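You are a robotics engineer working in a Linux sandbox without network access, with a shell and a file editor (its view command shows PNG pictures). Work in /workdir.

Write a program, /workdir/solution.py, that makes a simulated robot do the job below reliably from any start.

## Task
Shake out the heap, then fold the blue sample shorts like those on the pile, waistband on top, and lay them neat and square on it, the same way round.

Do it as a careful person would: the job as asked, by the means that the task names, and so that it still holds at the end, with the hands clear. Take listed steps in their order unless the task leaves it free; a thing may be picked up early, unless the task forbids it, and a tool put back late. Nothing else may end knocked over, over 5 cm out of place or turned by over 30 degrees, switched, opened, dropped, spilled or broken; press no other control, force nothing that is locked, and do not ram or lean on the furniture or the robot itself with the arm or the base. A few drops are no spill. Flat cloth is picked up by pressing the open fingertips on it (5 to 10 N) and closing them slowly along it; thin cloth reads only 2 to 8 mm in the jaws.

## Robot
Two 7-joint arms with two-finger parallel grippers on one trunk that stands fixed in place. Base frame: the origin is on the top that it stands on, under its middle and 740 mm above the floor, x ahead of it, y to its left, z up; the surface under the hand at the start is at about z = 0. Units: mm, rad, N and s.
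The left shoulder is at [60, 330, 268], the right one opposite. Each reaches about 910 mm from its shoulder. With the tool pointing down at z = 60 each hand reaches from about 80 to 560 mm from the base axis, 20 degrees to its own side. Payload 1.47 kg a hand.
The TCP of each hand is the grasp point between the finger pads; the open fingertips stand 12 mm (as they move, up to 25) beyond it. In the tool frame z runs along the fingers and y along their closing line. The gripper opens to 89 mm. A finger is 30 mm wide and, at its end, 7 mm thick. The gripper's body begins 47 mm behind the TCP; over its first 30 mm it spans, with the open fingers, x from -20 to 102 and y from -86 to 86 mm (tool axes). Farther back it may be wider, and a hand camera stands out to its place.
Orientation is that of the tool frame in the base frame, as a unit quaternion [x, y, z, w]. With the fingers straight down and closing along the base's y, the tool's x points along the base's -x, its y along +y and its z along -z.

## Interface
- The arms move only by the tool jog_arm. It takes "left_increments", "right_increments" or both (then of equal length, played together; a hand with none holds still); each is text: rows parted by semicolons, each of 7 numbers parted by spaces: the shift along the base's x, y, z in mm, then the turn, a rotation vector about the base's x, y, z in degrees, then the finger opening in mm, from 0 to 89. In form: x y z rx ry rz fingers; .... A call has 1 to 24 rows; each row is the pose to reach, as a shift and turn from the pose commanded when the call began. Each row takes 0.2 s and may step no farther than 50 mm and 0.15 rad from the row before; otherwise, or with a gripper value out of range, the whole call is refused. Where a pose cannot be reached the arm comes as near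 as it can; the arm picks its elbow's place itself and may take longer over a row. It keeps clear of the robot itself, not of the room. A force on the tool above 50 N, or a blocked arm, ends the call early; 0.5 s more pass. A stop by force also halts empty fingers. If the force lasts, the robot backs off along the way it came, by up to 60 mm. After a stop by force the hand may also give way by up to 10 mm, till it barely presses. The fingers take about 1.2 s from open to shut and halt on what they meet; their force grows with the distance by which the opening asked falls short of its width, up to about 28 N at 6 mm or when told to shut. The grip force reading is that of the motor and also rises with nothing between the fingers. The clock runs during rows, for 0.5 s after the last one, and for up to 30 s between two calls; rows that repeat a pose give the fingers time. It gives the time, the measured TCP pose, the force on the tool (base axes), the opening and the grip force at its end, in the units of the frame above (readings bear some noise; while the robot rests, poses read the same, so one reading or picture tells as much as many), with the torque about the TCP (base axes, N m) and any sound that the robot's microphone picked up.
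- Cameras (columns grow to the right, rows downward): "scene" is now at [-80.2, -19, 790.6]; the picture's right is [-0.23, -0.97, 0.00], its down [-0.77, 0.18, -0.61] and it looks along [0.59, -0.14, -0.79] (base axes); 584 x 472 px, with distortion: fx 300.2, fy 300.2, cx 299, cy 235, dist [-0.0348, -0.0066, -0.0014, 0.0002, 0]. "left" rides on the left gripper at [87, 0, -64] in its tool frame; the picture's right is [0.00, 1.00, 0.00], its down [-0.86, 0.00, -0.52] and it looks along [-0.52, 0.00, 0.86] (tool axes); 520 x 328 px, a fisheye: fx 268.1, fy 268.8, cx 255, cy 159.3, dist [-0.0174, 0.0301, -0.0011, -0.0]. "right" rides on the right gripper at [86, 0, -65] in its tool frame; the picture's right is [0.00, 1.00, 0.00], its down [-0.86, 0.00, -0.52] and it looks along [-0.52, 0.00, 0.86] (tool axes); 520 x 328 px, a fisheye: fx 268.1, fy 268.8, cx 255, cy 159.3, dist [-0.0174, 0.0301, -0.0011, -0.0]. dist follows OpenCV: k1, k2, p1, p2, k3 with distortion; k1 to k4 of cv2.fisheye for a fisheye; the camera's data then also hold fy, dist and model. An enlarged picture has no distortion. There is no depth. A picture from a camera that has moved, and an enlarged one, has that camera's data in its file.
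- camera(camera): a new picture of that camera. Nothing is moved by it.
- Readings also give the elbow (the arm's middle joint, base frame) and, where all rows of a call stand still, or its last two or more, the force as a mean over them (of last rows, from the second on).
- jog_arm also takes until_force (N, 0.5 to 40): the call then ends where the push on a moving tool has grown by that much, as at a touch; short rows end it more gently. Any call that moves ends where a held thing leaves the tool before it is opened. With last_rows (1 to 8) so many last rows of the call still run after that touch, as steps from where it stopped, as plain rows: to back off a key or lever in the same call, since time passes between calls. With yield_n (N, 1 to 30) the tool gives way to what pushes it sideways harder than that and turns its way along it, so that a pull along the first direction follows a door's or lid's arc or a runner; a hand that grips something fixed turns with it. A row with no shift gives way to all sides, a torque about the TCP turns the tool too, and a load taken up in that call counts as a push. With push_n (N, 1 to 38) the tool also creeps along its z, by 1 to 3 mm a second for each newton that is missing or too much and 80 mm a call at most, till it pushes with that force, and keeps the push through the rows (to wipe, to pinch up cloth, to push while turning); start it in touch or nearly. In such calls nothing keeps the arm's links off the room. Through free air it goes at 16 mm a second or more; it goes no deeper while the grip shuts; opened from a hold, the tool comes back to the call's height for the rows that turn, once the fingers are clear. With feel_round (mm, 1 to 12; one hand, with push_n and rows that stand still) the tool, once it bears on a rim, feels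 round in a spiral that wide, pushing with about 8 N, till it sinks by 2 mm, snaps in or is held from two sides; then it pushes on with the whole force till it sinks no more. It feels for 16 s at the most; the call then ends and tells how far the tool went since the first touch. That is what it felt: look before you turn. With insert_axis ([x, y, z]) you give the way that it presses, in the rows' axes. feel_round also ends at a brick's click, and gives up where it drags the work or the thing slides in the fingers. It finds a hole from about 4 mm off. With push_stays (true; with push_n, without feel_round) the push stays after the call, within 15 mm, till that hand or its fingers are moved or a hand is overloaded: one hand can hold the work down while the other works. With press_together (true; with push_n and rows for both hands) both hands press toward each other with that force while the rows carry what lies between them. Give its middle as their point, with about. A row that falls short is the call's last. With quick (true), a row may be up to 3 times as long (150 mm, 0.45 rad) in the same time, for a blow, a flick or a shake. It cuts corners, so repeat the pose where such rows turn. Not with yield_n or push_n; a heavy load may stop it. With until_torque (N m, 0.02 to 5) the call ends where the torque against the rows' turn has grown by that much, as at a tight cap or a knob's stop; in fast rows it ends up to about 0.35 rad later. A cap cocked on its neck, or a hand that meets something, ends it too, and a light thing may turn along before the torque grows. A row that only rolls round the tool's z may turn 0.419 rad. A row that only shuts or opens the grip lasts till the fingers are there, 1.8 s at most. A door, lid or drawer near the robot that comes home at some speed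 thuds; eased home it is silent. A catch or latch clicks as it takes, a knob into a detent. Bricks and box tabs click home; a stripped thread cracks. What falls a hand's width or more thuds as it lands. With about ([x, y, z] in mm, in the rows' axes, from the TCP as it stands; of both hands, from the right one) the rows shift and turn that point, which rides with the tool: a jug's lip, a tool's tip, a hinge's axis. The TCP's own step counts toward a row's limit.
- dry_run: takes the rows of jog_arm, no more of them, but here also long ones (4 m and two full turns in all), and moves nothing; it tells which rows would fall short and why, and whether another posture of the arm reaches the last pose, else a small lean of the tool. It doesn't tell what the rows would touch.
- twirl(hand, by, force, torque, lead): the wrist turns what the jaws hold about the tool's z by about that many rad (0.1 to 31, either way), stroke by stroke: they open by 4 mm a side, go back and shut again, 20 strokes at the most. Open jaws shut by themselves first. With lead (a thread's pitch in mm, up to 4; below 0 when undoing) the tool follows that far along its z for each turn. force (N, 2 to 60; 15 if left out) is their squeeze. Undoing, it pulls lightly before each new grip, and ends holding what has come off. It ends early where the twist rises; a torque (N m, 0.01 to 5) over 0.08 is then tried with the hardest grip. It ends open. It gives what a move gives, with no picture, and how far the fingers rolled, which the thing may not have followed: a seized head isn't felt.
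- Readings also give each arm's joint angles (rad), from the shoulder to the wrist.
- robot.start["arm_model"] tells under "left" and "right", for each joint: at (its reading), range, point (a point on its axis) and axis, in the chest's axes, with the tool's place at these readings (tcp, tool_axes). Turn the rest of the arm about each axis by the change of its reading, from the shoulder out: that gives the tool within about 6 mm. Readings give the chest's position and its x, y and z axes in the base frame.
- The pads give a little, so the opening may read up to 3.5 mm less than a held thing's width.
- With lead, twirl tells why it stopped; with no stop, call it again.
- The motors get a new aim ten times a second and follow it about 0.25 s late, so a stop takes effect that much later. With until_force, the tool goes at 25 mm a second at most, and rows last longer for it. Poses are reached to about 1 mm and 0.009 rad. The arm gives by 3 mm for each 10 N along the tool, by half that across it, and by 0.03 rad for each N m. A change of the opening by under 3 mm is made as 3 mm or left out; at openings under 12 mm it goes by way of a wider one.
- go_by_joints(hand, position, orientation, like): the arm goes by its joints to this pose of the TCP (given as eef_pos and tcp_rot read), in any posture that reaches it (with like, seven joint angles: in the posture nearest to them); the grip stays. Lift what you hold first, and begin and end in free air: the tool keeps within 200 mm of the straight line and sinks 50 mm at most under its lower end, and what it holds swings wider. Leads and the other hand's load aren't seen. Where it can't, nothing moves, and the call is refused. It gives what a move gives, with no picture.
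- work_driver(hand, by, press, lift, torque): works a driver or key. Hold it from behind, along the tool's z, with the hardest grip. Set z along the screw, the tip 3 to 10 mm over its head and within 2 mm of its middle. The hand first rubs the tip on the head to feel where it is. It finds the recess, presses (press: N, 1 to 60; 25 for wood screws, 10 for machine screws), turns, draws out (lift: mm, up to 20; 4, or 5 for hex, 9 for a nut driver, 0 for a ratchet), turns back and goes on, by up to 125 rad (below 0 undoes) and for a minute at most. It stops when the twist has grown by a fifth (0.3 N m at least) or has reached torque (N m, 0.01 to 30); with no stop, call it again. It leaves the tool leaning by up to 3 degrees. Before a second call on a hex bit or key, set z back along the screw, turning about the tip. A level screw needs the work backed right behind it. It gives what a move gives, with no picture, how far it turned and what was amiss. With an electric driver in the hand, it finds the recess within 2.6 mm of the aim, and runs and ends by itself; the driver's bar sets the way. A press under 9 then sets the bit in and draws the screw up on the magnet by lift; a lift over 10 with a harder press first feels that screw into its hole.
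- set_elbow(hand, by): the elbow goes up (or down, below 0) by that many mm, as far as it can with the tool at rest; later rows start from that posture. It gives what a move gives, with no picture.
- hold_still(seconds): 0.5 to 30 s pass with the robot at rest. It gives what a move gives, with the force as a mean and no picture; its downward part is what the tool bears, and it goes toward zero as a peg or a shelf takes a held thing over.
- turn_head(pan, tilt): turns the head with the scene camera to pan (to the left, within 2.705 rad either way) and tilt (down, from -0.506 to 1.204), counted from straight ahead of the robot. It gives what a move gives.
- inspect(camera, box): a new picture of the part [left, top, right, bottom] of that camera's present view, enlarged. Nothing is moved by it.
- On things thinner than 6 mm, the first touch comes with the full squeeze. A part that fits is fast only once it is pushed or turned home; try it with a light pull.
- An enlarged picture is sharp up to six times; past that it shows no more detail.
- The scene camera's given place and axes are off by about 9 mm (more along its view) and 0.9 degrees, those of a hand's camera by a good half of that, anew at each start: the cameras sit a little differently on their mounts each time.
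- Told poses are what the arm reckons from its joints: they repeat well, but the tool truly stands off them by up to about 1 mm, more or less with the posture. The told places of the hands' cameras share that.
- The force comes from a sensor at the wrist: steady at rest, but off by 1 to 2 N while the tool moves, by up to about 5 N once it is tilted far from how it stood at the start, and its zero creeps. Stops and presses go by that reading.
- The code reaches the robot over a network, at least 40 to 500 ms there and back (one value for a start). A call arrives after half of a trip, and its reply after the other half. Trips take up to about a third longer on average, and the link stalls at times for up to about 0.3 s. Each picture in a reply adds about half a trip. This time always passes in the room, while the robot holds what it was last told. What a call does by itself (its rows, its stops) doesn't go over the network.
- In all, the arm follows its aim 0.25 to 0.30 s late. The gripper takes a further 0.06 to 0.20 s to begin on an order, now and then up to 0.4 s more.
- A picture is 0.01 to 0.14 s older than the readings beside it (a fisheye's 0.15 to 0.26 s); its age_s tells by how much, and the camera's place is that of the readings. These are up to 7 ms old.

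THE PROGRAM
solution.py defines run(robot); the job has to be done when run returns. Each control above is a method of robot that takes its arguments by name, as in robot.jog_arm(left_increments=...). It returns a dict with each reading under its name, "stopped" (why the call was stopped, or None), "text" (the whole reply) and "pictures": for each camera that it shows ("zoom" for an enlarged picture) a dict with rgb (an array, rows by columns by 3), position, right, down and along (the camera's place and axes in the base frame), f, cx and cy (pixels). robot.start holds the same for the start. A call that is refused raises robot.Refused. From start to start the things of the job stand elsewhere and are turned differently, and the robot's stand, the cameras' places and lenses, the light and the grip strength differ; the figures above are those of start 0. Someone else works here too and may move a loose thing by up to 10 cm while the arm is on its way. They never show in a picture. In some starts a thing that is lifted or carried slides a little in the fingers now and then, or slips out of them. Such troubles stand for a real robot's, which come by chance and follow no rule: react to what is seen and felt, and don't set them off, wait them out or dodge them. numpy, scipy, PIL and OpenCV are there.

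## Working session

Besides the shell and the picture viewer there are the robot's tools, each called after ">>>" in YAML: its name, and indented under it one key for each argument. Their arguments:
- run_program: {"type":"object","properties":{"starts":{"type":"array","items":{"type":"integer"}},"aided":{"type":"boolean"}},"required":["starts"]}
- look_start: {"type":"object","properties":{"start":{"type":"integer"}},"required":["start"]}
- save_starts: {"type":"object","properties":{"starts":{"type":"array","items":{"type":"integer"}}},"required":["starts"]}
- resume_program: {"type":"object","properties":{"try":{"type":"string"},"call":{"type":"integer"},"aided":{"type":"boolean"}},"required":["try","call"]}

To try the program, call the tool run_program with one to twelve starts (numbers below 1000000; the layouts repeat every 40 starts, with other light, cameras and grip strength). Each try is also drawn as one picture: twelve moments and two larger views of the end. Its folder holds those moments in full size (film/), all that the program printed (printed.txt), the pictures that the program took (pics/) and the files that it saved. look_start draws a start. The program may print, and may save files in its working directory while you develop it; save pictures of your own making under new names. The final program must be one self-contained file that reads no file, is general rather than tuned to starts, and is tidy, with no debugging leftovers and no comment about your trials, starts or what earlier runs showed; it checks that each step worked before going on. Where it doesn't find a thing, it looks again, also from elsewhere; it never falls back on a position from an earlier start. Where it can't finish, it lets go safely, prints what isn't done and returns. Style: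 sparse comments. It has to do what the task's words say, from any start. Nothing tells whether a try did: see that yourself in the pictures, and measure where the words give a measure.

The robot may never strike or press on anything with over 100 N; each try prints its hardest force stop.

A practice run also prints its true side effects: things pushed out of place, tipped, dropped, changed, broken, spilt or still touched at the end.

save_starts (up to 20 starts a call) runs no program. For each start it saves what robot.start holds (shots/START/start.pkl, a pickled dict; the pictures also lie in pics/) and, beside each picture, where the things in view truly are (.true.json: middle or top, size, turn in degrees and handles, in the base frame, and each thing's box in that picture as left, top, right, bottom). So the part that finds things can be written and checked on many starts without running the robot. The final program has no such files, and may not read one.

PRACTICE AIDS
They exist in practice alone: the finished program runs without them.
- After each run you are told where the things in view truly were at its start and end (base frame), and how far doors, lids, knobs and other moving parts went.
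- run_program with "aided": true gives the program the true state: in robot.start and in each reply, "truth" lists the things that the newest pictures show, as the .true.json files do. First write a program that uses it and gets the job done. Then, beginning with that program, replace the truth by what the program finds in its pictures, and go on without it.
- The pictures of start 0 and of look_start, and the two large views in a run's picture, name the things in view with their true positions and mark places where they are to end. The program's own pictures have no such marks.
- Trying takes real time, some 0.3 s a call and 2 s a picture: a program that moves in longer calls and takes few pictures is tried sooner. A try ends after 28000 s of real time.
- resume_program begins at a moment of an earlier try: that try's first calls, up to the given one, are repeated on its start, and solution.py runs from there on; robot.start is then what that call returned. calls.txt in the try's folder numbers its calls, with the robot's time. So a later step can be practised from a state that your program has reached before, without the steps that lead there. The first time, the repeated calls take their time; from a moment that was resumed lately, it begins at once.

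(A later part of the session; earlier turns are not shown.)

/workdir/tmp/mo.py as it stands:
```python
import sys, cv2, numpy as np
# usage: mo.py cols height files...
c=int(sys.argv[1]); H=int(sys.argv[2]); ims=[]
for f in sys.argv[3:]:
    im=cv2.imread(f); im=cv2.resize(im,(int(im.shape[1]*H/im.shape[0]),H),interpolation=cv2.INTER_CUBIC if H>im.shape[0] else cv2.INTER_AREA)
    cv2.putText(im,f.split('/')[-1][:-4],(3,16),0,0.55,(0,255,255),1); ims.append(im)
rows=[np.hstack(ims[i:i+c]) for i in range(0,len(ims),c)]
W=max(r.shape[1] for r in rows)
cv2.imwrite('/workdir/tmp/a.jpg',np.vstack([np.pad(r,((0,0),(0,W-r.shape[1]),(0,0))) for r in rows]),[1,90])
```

>>> run_program:
  starts: [0,1,2,3,22,27,35,39,11,29,13,32]

```text
start 0: the program ran to its end; ended at 21 s after 150 calls; force stops 0; side effects: none; picture: runs/012_start0/film.png
truly, at the start (base frame, mm): blue sample shorts middle [486.0, -188.0, 32.0], its own corners (two of the hem, then the upper outer ends) [[429.0, -188.0, 1.0], [538.0, -258.0, 2.0], [548.0, -199.0, 2.0], [459.0, -96.0, 1.0]], the middle of its top edge [565.0, -115.0, 4.0], 23% lying open; folded shorts middle [239.0, 113.0, 30.0], turned 153.0 degrees; folded shorts middle [242.0, 105.0, 14.0], turned 151.0 degrees; sample board middle [241.0, 107.0, 3.0], turned 152.0 degrees; graded nest leaflet middle [541.0, -827.0, 120.0], turned 135.0 degrees
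truly, at the end (base frame, mm): blue sample shorts middle [486.0, -188.0, 32.0], its own corners (two of the hem, then the upper outer ends) [[429.0, -188.0, 1.0], [538.0, -258.0, 2.0], [548.0, -199.0, 2.0], [459.0, -96.0, 1.0]], the middle of its top edge [565.0, -115.0, 4.0], 23% lying open
(100, 60, 260) -36 y30 every row is in reach
L (100, 60, 260) -36 y30in20 every row is in reach
L (100, 60, 260) 54 0 every row is in reach
L (100, 60, 260) 54 in15 every row is in reach
L (100, 60, 260) 54 in30 every row is in reach
L (100, 60, 260) 54 in45 every row is in reach
L (100, 60, 260) 54 y30 every row is in reach
L (100, 60, 260) 54 y30in20 every row is in reach
R 130 0 0 right hand would fall short: row 3 (row 3: the arm would meet the robot's body; short by 62.0 mm and 0.0 rad; another posture of the arm reaches the last pose)
R 130 0 15 every row is in reach
R 130 0 30 every row is in reach
R 130 90 0 right hand would fall short: row 3 (row 3: the arm would meet the robot's body; short by 62.0 mm and 0.0 rad; no clear posture reaches the last pose from here)
R 130 90 15 right hand would fall short: row 3 (row 3: the arm would meet the robot's body; short by 20.0 mm and 0.0 rad; no clear posture reaches the last pose from here; it does with the tool turned by [0.0, 0.524, 0.0] rad about the base axes)
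R 130 90 30 right hand would fall short: row 3 (row 3: the arm would meet the robot's body; short by 10.0 mm and 0.0 rad; no clear posture reaches the last pose from here; it does with the tool turned by [0.0, 0.262, 0.0] rad about the base axes)
R 160 0 0 right hand would fall short: row 3 (row 3: the arm would meet the robot's body; short by 56.0 mm and 0.0 rad; another posture of the arm reaches the last pose)
R 160 0 15 every row is in reach
R 160 0 30 every row is in reach
R 160 90 0 right hand would fall short: row 3 (row 3: the arm would meet the robot's body; short by 44.0 mm and 0.0 rad; no clear posture reaches the last pose from here; it does with the tool turned by [0.0, 0.262, 0.0] rad about the base axes)
R 160 90 15 every row is in reach
R 160 90 30 every row is in reach
R 190 0 0 right hand would fall short: row 3 (row 3: the arm would meet the robot's body; short by 9.0 mm and 0.0 rad; another posture of the arm reaches the last pose)
R 190 0 15 every row is in reach
R 190 0 30 every row is in reach
R 190 90 0 right hand would fall short: row 3 (row 3: the arm would meet the robot's body; short by 9.0 mm and 0.0 rad; another posture of the arm reaches the last pose)
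R 190 90 15 every row is in reach
R 190 90 30 every row is in reach
R 220 0 0 every row is in reach
R 220 0 15 every row is in reach
R 220 0 30 every row is in reach
R 220 90 0 every row is in reach
R 220 90 15 every row is in reach
R 220 90 30 every row is in reach

start 1: the program ran to its end; ended at 17 s after 17 calls; force stops 0; side effects: none; picture: runs/012_start1/film.png
truly, at the start (base frame, mm): blue sample shorts middle [524.0, -144.0, 28.0], its own corners (two of the hem, then the upper outer ends) [[550.0, -163.0, 1.0], [476.0, -102.0, 1.0], [492.0, -101.0, 15.0], [528.0, -96.0, 1.0]], the middle of its top edge [455.0, -100.0, 41.0], 24% lying open; folded shorts middle [234.0, 145.0, 30.0], turned 150.0 degrees; folded shorts middle [236.0, 137.0, 14.0], turned 148.0 degrees; sample board middle [236.0, 139.0, 3.0], turned 149.0 degrees; graded nest leaflet middle [578.0, -790.0, 120.0], turned 135.0 degrees
truly, at the end (base frame, mm): blue sample shorts middle [524.0, -144.0, 28.0], its own corners (two of the hem, then the upper outer ends) [[550.0, -163.0, 1.0], [476.0, -102.0, 1.0], [492.0, -101.0, 15.0], [528.0, -96.0, 1.0]], the middle of its top edge [455.0, -100.0, 41.0], 24% lying open
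left 3.5 [0.084, -0.3, -0.007, 2.142, -0.002, 1.299, 0.003] None
r t 5.4 [ 600. -400.  330.] err [-0.  0. -0.] fl -180 [-0. -0.] F [-0.1, 0.0, 0.3] w 88.9 0.0 el 596 [-0.4  0.2  0.3  1.5 -0.1  1.5  3.1] 2s
right 9.7 [-0.154, 0.237, 0.03, 1.452, -0.009, 1.456, 0.007] None
l t 12.0 [520. 120. 170.] err [ 0. -1. -0.] fl -25 [-0.  0.] F [0.6, -0.3, -0.1] w 88.9 0.1 el 146 [ 0.3  0.2  0.2  2.  -0.   1.   0. ] 2s
r t 12.0 [ 560. -330.  170.] err [-0. -0. -1.] fl 0 [-0.  0.] F [-0.2, 0.3, 0.3] w 88.9 0.1 el 590 [-0.1  0.2  0.1  2.  -0.   1.   0. ] 2s
l t 14.6 [300.  60. 150.] err [1. 0. 0.] fl -48 [ 0. -0.] F [0.1, -0.4, -0.1] w 88.9 0.0 el 219 [ 0.5 -0.3  0.4  2.6  0.1  0.8 -0.1] 2s
r t 14.6 [ 330. -220.  170.] err [1. 0. 0.] fl 22 [-22.  -9.] F [-0.6, 0.3, 1.4] w 88.9 0.0 el 653 [ 0.1 -0.2  0.3  2.4  0.   1.4 -0. ] 2s
l t 16.8 [450. 420. 380.] err [-0.  1.  0.] fl 13 [ 0. -0.] F [0.1, -0.2, -0.3] w 88.9 0.0 el 204 [-0.1 -0.3 -0.1  1.9 -0.   1.5  0. ] 2s
r t 16.8 [ 640. -440.  380.] err [-0. -1.  0.] fl -11 [ 3. -0.] F [0.0, -0.1, 0.2] w 88.9 0.1 el 563 [-0.2  0.4 -0.   1.1  0.   1.6 -0. ] 2s

start 2: the program ran to its end; ended at 20 s after 17 calls; force stops 0; side effects: none; picture: runs/012_start2/film.png
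truly, at the start (base frame, mm): blue sample shorts middle [317.0, -167.0, 28.0], its own corners (two of the hem, then the upper outer ends) [[313.0, -135.0, 1.0], [321.0, -231.0, 1.0], [310.0, -221.0, 15.0], [281.0, -198.0, 1.0]], the middle of its top edge [335.0, -247.0, 41.0], 24% lying open
truly, at the end (base frame, mm): blue sample shorts middle [317.0, -167.0, 28.0], its own corners (two of the hem, then the upper outer ends) [[313.0, -135.0, 1.0], [321.0, -231.0, 1.0], [310.0, -221.0, 15.0], [281.0, -198.0, 1.0]], the middle of its top edge [335.0, -247.0, 41.0], 24% lying open; folded shorts middle [375.0, 301.0, 30.0], turned 92.0 degrees; folded shorts middle [370.0, 295.0, 14.0], turned 90.0 degrees; sample board middle [371.0, 296.0, 3.0], turned 91.0 degrees
left 3.4 [0.093, -0.3, -0.016, 2.142, 0.0, 1.299, -0.003] None
r t 5.2 [ 600. -400.  330.] err [ 0.  0. -0.] fl -180 [0. 0.] F [0.0, 0.3, 0.1] w 88.7 0.2 el 595 [-0.4  0.2  0.3  1.5 -0.1  1.5  3.1] 1s
right 9.5 [-0.18, 0.239, 0.061, 1.45, -0.016, 1.457, 0.012] None
l t 12.3 [520. 120. 170.] err [-0. -0.  0.] fl -24 [0. 1.] F [0.0, 0.0, 0.0] w 88.7 0.1 el 147 [ 0.3  0.2  0.2  2.  -0.1  1.   0. ] 2s
r t 12.3 [ 560. -330.  170.] err [-0.  0.  0.] fl 0 [0. 0.] F [-0.3, 0.0, -0.1] w 88.7 0.1 el 592 [-0.1  0.2  0.1  2.  -0.   1.   0. ] 2s
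l t 15.5 [300.  60. 150.] err [1. 0. 0.] fl -48 [-0. -0.] F [0.4, -0.2, -0.3] w 88.7 0.0 el 218 [ 0.5 -0.3  0.4  2.5  0.1  0.9 -0.1] 2s
r t 15.5 [ 330. -220.  170.] err [ 0. -0.  0.] fl 22 [-22.  -9.] F [0.0, -0.6, -0.5] w 88.7 0.0 el 653 [ 0.1 -0.2  0.3  2.4  0.   1.4 -0. ] 2s
l t 19.1 [450. 420. 380.] err [-1. -0.  0.] fl 13 [ 0. -0.] F [-0.1, 0.0, -0.1] w 88.7 0.0 el 203 [-0.1 -0.3 -0.1  1.9 -0.   1.5  0. ] 2s
r t 19.1 [ 640. -440.  380.] err [ 0.  1. -0.] fl -11 [ 3. -0.] F [-0.1, -0.1, 0.0] w 88.7 0.1 el 563 [-0.2  0.4  0.   1.1 -0.   1.6  0. ] 2s

start 3: the program ran to its end; ended at 23 s after 17 calls; force stops 0; side effects: none; picture: runs/012_start3/film.png
truly, at the start (base frame, mm): blue sample shorts middle [311.0, -177.0, 32.0], its own corners (two of the hem, then the upper outer ends) [[271.0, -136.0, 1.0], [299.0, -263.0, 2.0], [348.0, -228.0, 2.0], [358.0, -92.0, 1.0]], the middle of its top edge [419.0, -180.0, 4.0], 23% lying open; folded shorts middle [306.0, 154.0, 30.0], turned 82.0 degrees; folded shorts middle [299.0, 148.0, 14.0], turned 80.0 degrees; sample board middle [301.0, 149.0, 3.0], turned 81.0 degrees
truly, at the end (base frame, mm): blue sample shorts middle [311.0, -177.0, 32.0], its own corners (two of the hem, then the upper outer ends) [[271.0, -136.0, 1.0], [299.0, -263.0, 2.0], [348.0, -228.0, 2.0], [358.0, -92.0, 1.0]], the middle of its top edge [419.0, -180.0, 4.0], 23% lying open
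left 3.5 [0.086, -0.3, -0.012, 2.142, 0.002, 1.297, -0.005] None
r t 5.4 [ 600. -400.  330.] err [ 1. -0.  0.] fl -180 [-0. -0.] F [0.2, -0.3, 0.3] w 88.8 0.0 el 596 [-0.4  0.2  0.3  1.4 -0.1  1.5  3.1] 1s
right 9.9 [-0.154, 0.236, 0.028, 1.454, -0.007, 1.454, 0.003] None
l t 12.9 [520. 120. 170.] err [-0. -1. -0.] fl -25 [-0.  0.] F [0.1, -0.1, 0.3] w 88.8 0.1 el 146 [ 0.3  0.2  0.2  2.  -0.   1.   0. ] 2s
r t 12.9 [ 560. -330.  170.] err [-0.  1. -0.] fl 0 [0. 0.] F [-0.3, -0.3, 0.2] w 88.8 0.0 el 590 [-0.1  0.2  0.1  2.  -0.   1.   0. ] 2s
l t 16.6 [300.  60. 150.] err [ 0.  1. -0.] fl -48 [ 0. -0.] F [-0.1, 0.0, 0.1] w 88.8 0.2 el 219 [ 0.5 -0.3  0.4  2.6  0.1  0.8 -0.1] 2s
r t 16.6 [ 330. -220.  170.] err [ 0. -0.  1.] fl 22 [-22.  -9.] F [0.1, -0.4, 0.4] w 88.8 0.1 el 652 [ 0.1 -0.2  0.3  2.4  0.   1.4 -0. ] 2s
l t 20.6 [450. 420. 380.] err [ 0. -0.  0.] fl 13 [-0. -0.] F [0.0, 0.0, 0.1] w 88.8 0.0 el 202 [-0.1 -0.2 -0.1  1.9 -0.   1.5  0. ] 2s
r t 20.6 [ 640. -440.  380.] err [-0. -0. -0.] fl -11 [ 3. -0.] F [-0.2, 0.1, 0.5] w 88.8 0.1 el 563 [-0.2  0.4 -0.   1.1  0.   1.6 -0. ] 2s

start 22: the program ran to its end; ended at 22 s after 17 calls; force stops 0; side effects: none; picture: runs/012_start22/film.png
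truly, at the start (base frame, mm): blue sample shorts middle [325.0, -163.0, 32.0], its own corners (two of the hem, then the upper outer ends) [[365.0, -204.0, 1.0], [337.0, -77.0, 2.0], [288.0, -112.0, 2.0], [278.0, -248.0, 1.0]], the middle of its top edge [217.0, -160.0, 4.0], 23% lying open; folded shorts middle [316.0, 148.0, 30.0], turned 105.0 degrees; folded shorts middle [312.0, 140.0, 14.0], turned 102.0 degrees; sample board middle [313.0, 142.0, 3.0], turned 104.0 degrees
truly, at the end (base frame, mm): blue sample shorts middle [325.0, -163.0, 32.0], its own corners (two of the hem, then the upper outer ends) [[365.0, -204.0, 1.0], [337.0, -77.0, 2.0], [288.0, -112.0, 2.0], [278.0, -248.0, 1.0]], the middle of its top edge [217.0, -160.0, 4.0], 23% lying open
left 3.4 [0.077, -0.297, 0.0, 2.138, 0.002, 1.3, -0.002] None
r t 6.1 [ 600. -400.  330.] err [ 0.  0. -0.] fl 180 [-0.  0.] F [-0.4, 0.2, 0.2] w 88.8 0.1 el 596 [-0.4  0.2  0.3  1.5 -0.1  1.5  3.1] 2s
right 10.5 [-0.122, 0.239, -0.007, 1.449, 0.0, 1.457, 0.002] None
l t 13.2 [520. 120. 170.] err [-0. -0.  1.] fl -24 [0. 0.] F [0.0, 0.0, -0.1] w 88.8 0.1 el 147 [ 0.3  0.2  0.2  2.  -0.   1.   0. ] 2s
r t 13.2 [ 560. -330.  170.] err [-1.  0. -1.] fl 0 [0. 0.] F [-0.4, -0.3, 0.3] w 88.8 0.0 el 589 [-0.1  0.2  0.1  2.  -0.   1.   0. ] 2s
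l t 16.4 [300.  60. 150.] err [ 1.  0. -1.] fl -49 [-0. -0.] F [0.0, -0.1, 0.1] w 88.8 0.2 el 219 [ 0.5 -0.3  0.4  2.5  0.1  0.9 -0.1] 2s
r t 16.4 [ 330. -220.  170.] err [ 0. -1.  0.] fl 22 [-22.  -9.] F [-0.7, -0.1, 0.4] w 88.8 0.0 el 653 [ 0.1 -0.2  0.2  2.4  0.   1.4 -0. ] 2s
l t 20.2 [450. 420. 380.] err [-1.  0.  1.] fl 13 [-0.  0.] F [0.1, 0.0, 0.0] w 88.8 0.1 el 204 [-0.1 -0.3 -0.1  1.9 -0.   1.5  0. ] 2s
r t 20.2 [ 640. -440.  380.] err [-0.  1. -0.] fl -10 [ 3. -1.] F [-0.3, 0.1, 0.2] w 88.8 0.1 el 561 [-0.2  0.4 -0.   1.1  0.   1.6 -0. ] 2s

start 27: the program ran to its end; ended at 16 s after 17 calls; force stops 0; side effects: none; picture: runs/012_start27/film.png
truly, at the start (base frame, mm): blue sample shorts middle [484.0, -178.0, 28.0], its own corners (two of the hem, then the upper outer ends) [[457.0, -158.0, 1.0], [531.0, -220.0, 1.0], [516.0, -220.0, 15.0], [480.0, -225.0, 1.0]], the middle of its top edge [552.0, -221.0, 41.0], 24% lying open; folded shorts middle [176.0, 139.0, 30.0], turned 144.0 degrees; folded shorts middle [178.0, 131.0, 14.0], turned 141.0 degrees; sample board middle [177.0, 133.0, 3.0], turned 143.0 degrees
truly, at the end (base frame, mm): blue sample shorts middle [484.0, -178.0, 28.0], its own corners (two of the hem, then the upper outer ends) [[457.0, -158.0, 1.0], [531.0, -220.0, 1.0], [516.0, -220.0, 15.0], [480.0, -225.0, 1.0]], the middle of its top edge [552.0, -221.0, 41.0], 24% lying open
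left 3.5 [0.086, -0.297, -0.009, 2.138, -0.002, 1.3, 0.002] None
r t 5.3 [ 600. -400.  330.] err [0. 0. 0.] fl 180 [0. 0.] F [0.1, 0.1, 0.0] w 88.8 0.0 el 596 [-0.4  0.2  0.3  1.5 -0.1  1.5  3.1] 1s
right 9.5 [-0.147, 0.236, 0.021, 1.454, -0.007, 1.452, 0.005] None
l t 11.9 [520. 120. 170.] err [-0. -0. -0.] fl -24 [-0.  0.] F [0.2, 0.1, 0.1] w 88.8 0.0 el 147 [ 0.3  0.2  0.2  2.  -0.   1.   0. ] 2s
r t 11.9 [ 560. -330.  170.] err [ 0. -0.  0.] fl 0 [0. 0.] F [0.3, 0.1, 0.2] w 88.8 0.1 el 591 [-0.1  0.2  0.1  2.  -0.   1.   0. ] 2s
l t 13.8 [300.  60. 150.] err [-0.  0.  0.] fl -49 [ 0. -0.] F [0.1, 0.0, -0.1] w 88.8 0.0 el 219 [ 0.5 -0.3  0.4  2.6  0.1  0.8 -0.1] 1s
r t 13.8 [ 330. -220.  170.] err [ 0. -0. -0.] fl 22 [-22.  -9.] F [0.1, 0.2, 0.1] w 88.8 0.1 el 652 [ 0.1 -0.2  0.3  2.4  0.   1.4 -0. ] 1s
l t 16.0 [450. 420. 380.] err [-0.  1.  0.] fl 13 [-0. -0.] F [0.0, -0.1, 0.1] w 88.8 0.0 el 202 [-0.1 -0.3 -0.2  1.9 -0.   1.5  0. ] 2s
r t 16.0 [ 640. -440.  380.] err [-0. -0. -0.] fl -11 [ 3. -0.] F [0.0, 0.0, 0.1] w 88.8 0.0 el 562 [-0.2  0.4 -0.   1.1  0.   1.6 -0. ] 2s

start 35: the program ran to its end; ended at 16 s after 17 calls; force stops 0; side effects: none; picture: runs/012_start35/film.png
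truly, at the start (base frame, mm): blue sample shorts middle [325.0, -163.0, 32.0], its own corners (two of the hem, then the upper outer ends) [[365.0, -204.0, 1.0], [337.0, -77.0, 2.0], [288.0, -112.0, 2.0], [278.0, -248.0, 1.0]], the middle of its top edge [217.0, -160.0, 4.0], 23% lying open; folded shorts middle [313.0, 160.0, 30.0], turned 93.0 degrees; folded shorts middle [308.0, 154.0, 14.0], turned 90.0 degrees; sample board middle [309.0, 155.0, 3.0], turned 92.0 degrees
truly, at the end (base frame, mm): blue sample shorts middle [325.0, -163.0, 32.0], its own corners (two of the hem, then the upper outer ends) [[365.0, -204.0, 1.0], [337.0, -77.0, 2.0], [288.0, -112.0, 2.0], [278.0, -248.0, 1.0]], the middle of its top edge [217.0, -160.0, 4.0], 23% lying open
left 3.5 [0.054, -0.298, 0.017, 2.138, 0.007, 1.302, -0.005] None
r t 5.3 [ 600. -400.  330.] err [-0.  0. -0.] fl 180 [-0.  0.] F [-0.3, 0.1, -0.3] w 88.7 0.1 el 596 [-0.4  0.2  0.3  1.5 -0.1  1.5  3.1] 2s
right 9.5 [-0.171, 0.239, 0.051, 1.45, -0.012, 1.457, 0.007] None
l t 11.9 [520. 120. 170.] err [-1. -0.  0.] fl -25 [0. 0.] F [0.1, 0.0, -0.1] w 88.7 0.1 el 146 [ 0.2  0.2  0.2  2.  -0.   1.   0. ] 2s
r t 11.9 [ 560. -330.  170.] err [-0.  0. -0.] fl 0 [ 0. -0.] F [-0.1, 0.3, 0.1] w 88.7 0.1 el 591 [-0.1  0.2  0.1  2.  -0.   1.   0. ] 2s
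l t 13.7 [300.  60. 150.] err [ 1.  0. -0.] fl -48 [ 0. -0.] F [0.1, -0.2, 0.3] w 88.7 0.1 el 221 [ 0.4 -0.3  0.4  2.5  0.1  0.9 -0.1] 1s
r t 13.7 [ 330. -220.  170.] err [ 0. -1.  0.] fl 22 [-22.  -9.] F [0.1, -0.1, 0.0] w 88.7 0.1 el 652 [ 0.1 -0.2  0.3  2.4  0.   1.4 -0.1] 1s
l t 15.8 [450. 420. 380.] err [-0. -0.  0.] fl 13 [ 0. -0.] F [0.3, -0.1, -0.3] w 88.7 0.0 el 204 [-0.1 -0.3 -0.1  1.9 -0.   1.5  0. ] 2s
r t 15.8 [ 640. -440.  380.] err [-0.  0. -0.] fl -11 [ 3. -0.] F [-0.4, 0.2, -0.4] w 88.7 0.1 el 562 [-0.2  0.4  0.   1.   0.   1.6 -0. ] 2s

start 39: the program ran to its end; ended at 18 s after 17 calls; force stops 0; side effects: none; picture: runs/012_start39/film.png
truly, at the start (base frame, mm): blue sample shorts middle [484.0, -177.0, 28.0], its own corners (two of the hem, then the upper outer ends) [[458.0, -157.0, 1.0], [532.0, -219.0, 1.0], [517.0, -219.0, 15.0], [480.0, -225.0, 1.0]], the middle of its top edge [553.0, -220.0, 41.0], 24% lying open; folded shorts middle [301.0, 83.0, 30.0], turned 131.0 degrees; folded shorts middle [301.0, 75.0, 14.0], turned 129.0 degrees; sample board middle [301.0, 77.0, 3.0], turned 130.0 degrees; graded nest leaflet middle [543.0, -826.0, 120.0], turned 135.0 degrees
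truly, at the end (base frame, mm): blue sample shorts middle [484.0, -177.0, 28.0], its own corners (two of the hem, then the upper outer ends) [[458.0, -157.0, 1.0], [532.0, -219.0, 1.0], [517.0, -219.0, 15.0], [480.0, -225.0, 1.0]], the middle of its top edge [553.0, -220.0, 41.0], 24% lying open
left 3.5 [0.058, -0.298, 0.016, 2.14, 0.007, 1.3, -0.003] None
r t 5.3 [ 600. -400.  330.] err [-0.  0. -0.] fl -180 [0. 0.] F [-0.1, 0.1, -0.1] w 88.9 0.0 el 597 [-0.4  0.2  0.3  1.5 -0.1  1.4  3.1] 1s
right 9.6 [-0.155, 0.237, 0.031, 1.452, -0.009, 1.456, 0.003] None
l t 12.2 [520. 120. 170.] err [ 0. -0.  1.] fl -24 [0. 0.] F [0.4, 0.2, -0.3] w 88.9 0.0 el 146 [ 0.2  0.2  0.2  2.  -0.1  1.   0. ] 2s
r t 12.2 [ 560. -330.  170.] err [ 0. -0.  0.] fl 0 [0. 0.] F [0.2, 0.0, -0.1] w 88.9 0.0 el 591 [-0.1  0.2  0.1  2.  -0.   1.   0. ] 2s
l t 14.8 [300.  60. 150.] err [ 1. -1. -1.] fl -49 [ 0. -0.] F [0.1, -0.1, -0.2] w 88.9 0.0 el 221 [ 0.4 -0.3  0.4  2.5  0.1  0.9 -0.1] 2s
r t 14.8 [ 330. -220.  170.] err [-0. -0.  0.] fl 22 [-22.  -9.] F [0.2, 0.6, -0.4] w 88.9 0.1 el 653 [ 0.1 -0.2  0.3  2.4  0.   1.4 -0. ] 2s
l t 17.9 [450. 420. 380.] err [0. 1. 1.] fl 13 [-0. -0.] F [0.2, -0.2, -0.2] w 88.9 0.0 el 203 [-0.1 -0.2 -0.1  1.9 -0.   1.5  0. ] 2s
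r t 17.9 [ 640. -440.  380.] err [-1.  0. -1.] fl -11 [ 3. -1.] F [0.0, 0.2, -0.2] w 88.9 0.1 el 562 [-0.2  0.4 -0.   1.1  0.   1.6 -0. ] 2s

start 11: the program ran to its end; ended at 18 s after 17 calls; force stops 0; side effects: none; picture: runs/012_start11/film.png
truly, at the start (base frame, mm): blue sample shorts middle [484.0, -177.0, 28.0], its own corners (two of the hem, then the upper outer ends) [[458.0, -157.0, 1.0], [532.0, -219.0, 1.0], [517.0, -219.0, 15.0], [480.0, -225.0, 1.0]], the middle of its top edge [553.0, -220.0, 41.0], 24% lying open; folded shorts middle [214.0, 157.0, 30.0], turned 159.0 degrees; folded shorts middle [217.0, 149.0, 14.0], turned 156.0 degrees; sample board middle [217.0, 151.0, 3.0], turned 158.0 degrees
truly, at the end (base frame, mm): blue sample shorts middle [484.0, -177.0, 28.0], its own corners (two of the hem, then the upper outer ends) [[458.0, -157.0, 1.0], [532.0, -219.0, 1.0], [517.0, -219.0, 15.0], [480.0, -225.0, 1.0]], the middle of its top edge [553.0, -220.0, 41.0], 24% lying open
left 3.5 [0.054, -0.297, 0.017, 2.14, 0.007, 1.299, -0.005] None
r t 5.5 [ 600. -400.  330.] err [ 0.  1. -0.] fl 180 [0. 0.] F [-0.3, 0.0, -0.1] w 88.8 0.1 el 595 [-0.4  0.2  0.3  1.5 -0.1  1.4  3.1] 2s
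right 9.8 [-0.145, 0.236, 0.021, 1.456, -0.007, 1.452, 0.003] None
l t 12.4 [520. 120. 170.] err [-1. -0. -0.] fl -24 [0. 0.] F [0.3, -0.1, -0.1] w 88.8 0.0 el 146 [ 0.2  0.2  0.2  2.  -0.   1.   0. ] 2s
r t 12.4 [ 560. -330.  170.] err [-0. -0.  0.] fl 0 [0. 0.] F [0.1, 0.0, -0.1] w 88.8 0.0 el 590 [-0.1  0.2  0.1  2.  -0.   1.   0. ] 2s
l t 14.7 [300.  60. 150.] err [ 0.  1. -1.] fl -48 [-0.  0.] F [0.3, 0.1, 0.0] w 88.8 0.1 el 222 [ 0.4 -0.3  0.4  2.5  0.1  0.9 -0.1] 1s
r t 14.7 [ 330. -220.  170.] err [ 0. -0.  0.] fl 22 [-22.  -9.] F [0.1, -0.1, -0.1] w 88.8 0.1 el 653 [ 0.1 -0.2  0.3  2.4  0.   1.4 -0. ] 1s
l t 17.3 [450. 420. 380.] err [0. 0. 0.] fl 13 [ 0. -0.] F [0.0, 0.2, 0.0] w 88.8 0.1 el 204 [-0.1 -0.3 -0.1  1.9 -0.   1.5  0. ] 2s
r t 17.3 [ 640. -440.  380.] err [-0.  0.  0.] fl -11 [ 3. -1.] F [0.0, -0.1, 0.0] w 88.8 0.1 el 563 [-0.2  0.4 -0.   1.1  0.   1.6 -0. ] 2s

start 29: the program ran to its end; ended at 19 s after 17 calls; force stops 0; side effects: none; picture: runs/012_start29/film.png
truly, at the start (base frame, mm): blue sample shorts middle [451.0, -152.0, 32.0], its own corners (two of the hem, then the upper outer ends) [[394.0, -152.0, 1.0], [504.0, -222.0, 2.0], [513.0, -162.0, 2.0], [424.0, -59.0, 1.0]], the middle of its top edge [530.0, -79.0, 4.0], 23% lying open; folded shorts middle [214.0, 80.0, 30.0], turned 142.0 degrees; folded shorts middle [215.0, 72.0, 14.0], turned 140.0 degrees; sample board middle [215.0, 74.0, 3.0], turned 141.0 degrees; graded nest leaflet middle [507.0, -790.0, 120.0], turned 135.0 degrees
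truly, at the end (base frame, mm): blue sample shorts middle [451.0, -152.0, 32.0], its own corners (two of the hem, then the upper outer ends) [[394.0, -152.0, 1.0], [504.0, -222.0, 2.0], [513.0, -162.0, 2.0], [424.0, -59.0, 1.0]], the middle of its top edge [530.0, -79.0, 4.0], 23% lying open
left 3.5 [0.059, -0.298, 0.014, 2.138, 0.007, 1.3, -0.007] None
r t 5.3 [ 600. -400.  330.] err [0. 0. 0.] fl -180 [0. 0.] F [-0.3, 0.0, 0.0] w 88.8 0.0 el 596 [-0.4  0.2  0.3  1.5 -0.1  1.5  3.1] 1s
right 9.5 [-0.131, 0.239, 0.002, 1.449, -0.002, 1.457, -0.002] None
l t 12.6 [520. 120. 170.] err [ 0. -0. -1.] fl -24 [0. 0.] F [0.4, -0.1, -0.1] w 88.8 0.0 el 146 [ 0.2  0.2  0.2  2.  -0.1  1.   0. ] 2s
r t 12.6 [ 560. -330.  170.] err [ 0.  0. -1.] fl 0 [0. 0.] F [0.0, 0.0, 0.2] w 88.8 0.1 el 590 [-0.1  0.2  0.1  2.  -0.   1.   0. ] 2s
l t 15.1 [300.  60. 150.] err [0. 0. 0.] fl -49 [-0. -0.] F [0.5, 0.1, 0.1] w 88.8 0.1 el 221 [ 0.4 -0.3  0.4  2.5  0.1  0.9 -0.1] 2s
r t 15.1 [ 330. -220.  170.] err [1. 0. 0.] fl 22 [-22.  -9.] F [-0.9, 1.2, -0.9] w 88.8 0.0 el 651 [ 0.1 -0.2  0.2  2.4  0.   1.4 -0. ] 2s
l t 18.1 [450. 420. 380.] err [-1. -0.  0.] fl 13 [ 0. -0.] F [0.5, -0.3, 0.0] w 88.8 0.1 el 204 [-0.1 -0.3 -0.1  1.9 -0.   1.5  0. ] 2s
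r t 18.1 [ 640. -440.  380.] err [-0.  0.  0.] fl -11 [ 3. -1.] F [0.1, 0.0, 0.1] w 88.8 0.1 el 561 [-0.2  0.4 -0.   1.1  0.   1.6 -0. ] 2s

start 13: the program ran to its end; ended at 18 s after 17 calls; force stops 0; side effects: none; picture: runs/012_start13/film.png
truly, at the start (base frame, mm): blue sample shorts middle [319.0, -173.0, 28.0], its own corners (two of the hem, then the upper outer ends) [[323.0, -205.0, 1.0], [315.0, -109.0, 1.0], [326.0, -119.0, 15.0], [355.0, -142.0, 1.0]], the middle of its top edge [301.0, -93.0, 41.0], 24% lying open; folded shorts middle [325.0, 274.0, 30.0], turned 73.0 degrees; folded shorts middle [318.0, 270.0, 14.0], turned 70.0 degrees; sample board middle [319.0, 271.0, 3.0], turned 71.0 degrees
truly, at the end (base frame, mm): blue sample shorts middle [319.0, -173.0, 28.0], its own corners (two of the hem, then the upper outer ends) [[323.0, -205.0, 1.0], [315.0, -109.0, 1.0], [326.0, -119.0, 15.0], [355.0, -142.0, 1.0]], the middle of its top edge [301.0, -93.0, 41.0], 24% lying open; folded shorts middle [325.0, 274.0, 30.0], turned 73.0 degrees; folded shorts middle [318.0, 270.0, 14.0], turned 70.0 degrees; sample board middle [319.0, 271.0, 3.0], turned 71.0 degrees
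left 3.4 [0.079, -0.297, -0.005, 2.14, 0.002, 1.3, -0.002] None
r t 5.2 [ 600. -400.  330.] err [0. 0. 0.] fl 180 [ 0. -0.] F [0.1, 0.2, 0.1] w 88.8 0.0 el 595 [-0.4  0.2  0.3  1.5 -0.1  1.5  3.1] 2s
right 9.5 [-0.182, 0.236, 0.065, 1.456, -0.017, 1.452, 0.01] None
l t 12.2 [520. 120. 170.] err [ 0. -1.  1.] fl -25 [0. 0.] F [0.7, 0.0, -0.1] w 88.8 0.1 el 147 [ 0.3  0.2  0.2  2.  -0.   1.   0. ] 2s
r t 12.2 [ 560. -330.  170.] err [ 0. -0.  0.] fl 0 [0. 0.] F [0.0, 0.1, -0.1] w 88.8 0.0 el 591 [-0.1  0.2  0.1  2.  -0.   1.   0. ] 2s
l t 14.4 [300.  60. 150.] err [-1.  1. -1.] fl -48 [ 0. -0.] F [0.7, 0.2, 0.1] w 88.8 0.1 el 220 [ 0.5 -0.3  0.4  2.6  0.1  0.8 -0.1] 1s
r t 14.4 [ 330. -220.  170.] err [-0.  0. -0.] fl 22 [-22.  -9.] F [-0.4, 0.0, 0.1] w 88.8 0.0 el 651 [ 0.1 -0.2  0.3  2.4  0.   1.4 -0. ] 1s
l t 17.1 [450. 420. 380.] err [0. 0. 0.] fl 13 [-0. -0.] F [0.5, 0.0, -0.1] w 88.8 0.0 el 202 [-0.1 -0.2 -0.1  1.9 -0.   1.5  0. ] 2s
r t 17.1 [ 640. -440.  380.] err [ 0. -0.  1.] fl -11 [ 3. -1.] F [-0.1, 0.2, -0.3] w 88.8 0.0 el 564 [-0.2  0.4  0.   1.1 -0.   1.6  0. ] 2s

start 32: the program ran to its end; ended at 24 s after 17 calls; force stops 0; side effects: none; picture: runs/012_start32/film.png
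truly, at the start (base frame, mm): blue sample shorts middle [325.0, -163.0, 32.0], its own corners (two of the hem, then the upper outer ends) [[365.0, -204.0, 1.0], [337.0, -77.0, 2.0], [288.0, -112.0, 2.0], [278.0, -248.0, 1.0]], the middle of its top edge [217.0, -160.0, 4.0], 23% lying open; folded shorts middle [321.0, 201.0, 30.0], turned 67.0 degrees; folded shorts middle [314.0, 197.0, 14.0], turned 65.0 degrees; sample board middle [316.0, 198.0, 3.0], turned 66.0 degrees
truly, at the end (base frame, mm): blue sample shorts middle [325.0, -163.0, 32.0], its own corners (two of the hem, then the upper outer ends) [[365.0, -204.0, 1.0], [337.0, -77.0, 2.0], [288.0, -112.0, 2.0], [278.0, -248.0, 1.0]], the middle of its top edge [217.0, -160.0, 4.0], 23% lying open; folded shorts middle [321.0, 201.0, 30.0], turned 67.0 degrees
left 3.5 [0.117, -0.298, -0.037, 2.14, -0.009, 1.3, 0.01] None
r t 5.6 [ 600. -400.  330.] err [-0.  1.  0.] fl -180 [0. 0.] F [-0.2, 0.1, 0.0] w 88.8 0.1 el 597 [-0.4  0.2  0.3  1.5 -0.1  1.4  3.1] 2s
right 10.1 [-0.194, 0.237, 0.079, 1.452, -0.019, 1.456, 0.016] None
l t 13.9 [520. 120. 170.] err [0. 2. 0.] fl -25 [-0.  0.] F [0.1, 0.3, 0.0] w 88.8 0.1 el 148 [ 0.3  0.2  0.1  2.  -0.   1.   0. ] 2s
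r t 13.9 [ 560. -330.  170.] err [1. 2. 0.] fl 0 [0. 0.] F [0.0, 0.1, -0.1] w 88.8 0.1 el 592 [-0.1  0.2  0.1  2.  -0.   1.   0. ] 2s
l t 17.8 [300.  60. 150.] err [-0. -2. -0.] fl -48 [ 0. -0.] F [0.1, -0.3, 0.3] w 88.8 0.0 el 216 [ 0.5 -0.3  0.3  2.5  0.1  0.8 -0.1] 2s
r t 17.8 [ 330. -220.  170.] err [-1. -2.  0.] fl 22 [-22.  -9.] F [-0.2, -0.2, 0.1] w 88.8 0.1 el 652 [ 0.1 -0.2  0.3  2.4  0.   1.4 -0. ] 2s
l t 22.1 [450. 420. 380.] err [ 0.  0. -0.] fl 13 [-0.  0.] F [-0.2, 0.5, -0.1] w 88.8 0.1 el 202 [-0.  -0.3 -0.2  1.9 -0.   1.5  0. ] 2s
r t 22.1 [ 640. -440.  380.] err [ 1.  1. -1.] fl -11 [ 3. -0.] F [0.1, 0.2, 0.0] w 88.8 0.0 el 563 [-0.2  0.4  0.   1.  -0.   1.6  0. ] 2s
```

```bash
cd /workdir; ls runs; ls runs/*_start22 runs/*_start22/pics
```

```text
002_start1
004_start3
005_start0
005_start1
005_start2
006_start0
007_start0
008_start0
009_start1
009_start2
010_start0
011_start0
012_start0
012_start1
012_start11
012_start13
012_start2
012_start22
012_start27
012_start29
012_start3
012_start32
012_start35
012_start39
runs/012_start22:
calls.txt
film
film.png
log.json
pics
printed.txt
solution.py

runs/012_start22/pics:
000_left.json
000_left.png
000_right.json
000_right.png
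000_scene.json
000_scene.png
008_scene.json
008_scene.png
009_zoom.json
009_zoom.png
010_zoom.json
010_zoom.png
012_scene.json
012_scene.png
013_zoom.json
013_zoom.png
014_zoom.json
014_zoom.png
016_scene.json
016_scene.png
017_zoom.json
017_zoom.png
018_zoom.json
018_zoom.png
019_zoom.json
019_zoom.png
```

```bash
cd /workdir; for d in runs/012_*; do echo $d $(stat -c %y $d/pics/008_scene.png | cut -c12-19) $(stat -c %y $d/film.png | cut -c12-19); done; grep '^L' runs/012_start0/printed.txt | sed 's/left hand would fall short: //; s/the arm would meet the robot.s body/BODY/; s/every row is in reach/ok/; s/no clear posture.*//; s/another posture.*/alt/' | cut -c1-110 | grep -v ' ok$'; python3 tmp/mo.py 4 360 runs/012_start22/pics/0{09,10,13,14,17,18}_zoom.png runs/012_start22/pics/016_scene.png runs/012_start22/pics/019_zoom.png runs/012_start27/pics/0{09,14}_zoom.png runs/012_start27/pics/016_scene.png runs/012_start27/pics/019_zoom.png
```

```text
runs/012_start0 00:00:00
runs/012_start1 00:00:00 00:00:00
runs/012_start11 00:00:00 00:00:00
runs/012_start13 00:00:00 00:00:00
runs/012_start2 00:00:00 00:00:00
runs/012_start22 00:00:00 00:00:00
runs/012_start27 00:00:00 00:00:00
runs/012_start29 00:00:00 00:00:00
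runs/012_start3 00:00:00 00:00:00
runs/012_start32 00:00:00 00:00:00
runs/012_start35 00:00:00 00:00:00
runs/012_start39 00:00:00 00:00:00
L (170, 277, 55) -126 0 row 3 (row 3: BODY; short by 45.0 mm and 0.0 rad; 
L (170, 277, 55) -126 in15 row 3 (row 3: BODY; short by 24.0 mm and 0.0 rad; 
L (170, 277, 55) -126 in30 row 3 (row 3: BODY; short by 16.0 mm and 0.0 rad; 
L (170, 277, 55) -126 in45 row 3 (row 3: BODY; short by 7.0 mm and 0.0 rad; 
L (170, 277, 55) -126 y30 row 3 (row 3: BODY; short by 26.0 mm and 0.0 rad; 
L (170, 277, 55) -126 y30in20 row 3 (row 3: BODY; short by 21.0 mm and 0.0 rad; 
L (170, 277, 55) -36 0 row 3 (row 3: joint 2, 4 at its end (1 is at the shoulder); short by 41.0 mm and 0.0 ra
L (170, 277, 55) 54 0 row 3 (row 3: BODY; short by 45.0 mm and 0.0 rad; 
L (170, 277, 55) 54 in15 row 3 (row 3: BODY; short by 24.0 mm and 0.0 rad; 
L (170, 277, 55) 54 in30 row 3 (row 3: BODY; short by 16.0 mm and 0.0 rad; 
L (170, 277, 55) 54 in45 row 3 (row 3: BODY; short by 7.0 mm and 0.0 rad; 
L (170, 277, 55) 54 y30 row 3 (row 3: BODY; short by 26.0 mm and 0.0 rad; 
L (170, 277, 55) 54 y30in20 row 3 (row 3: BODY; short by 21.0 mm and 0.0 rad; 
L (190, 265, 55) -126 0 row 3 (row 3: joint 2, 4 at its end (1 is at the shoulder); short by 21.0 mm and 0.0 r
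L (190, 265, 55) -36 0 row 3 (row 3: joint 2, 4 at its end (1 is at the shoulder); short by 21.0 mm and 0.0 ra
L (190, 265, 55) 54 0 row 3 (row 3: joint 2, 4 at its end (1 is at the shoulder); short by 21.0 mm and 0.0 rad
L (39, 97, 260) -126 in30 row 3 (row 3: BODY; short by 13.0 mm and 0.0 rad; 
L (39, 97, 260) -126 in45 row 3 (row 3: BODY; short by 23.0 mm and 0.0 rad; stat: cannot statx 'runs/012_start0/pics/008_scene.png': No such file or directory
```

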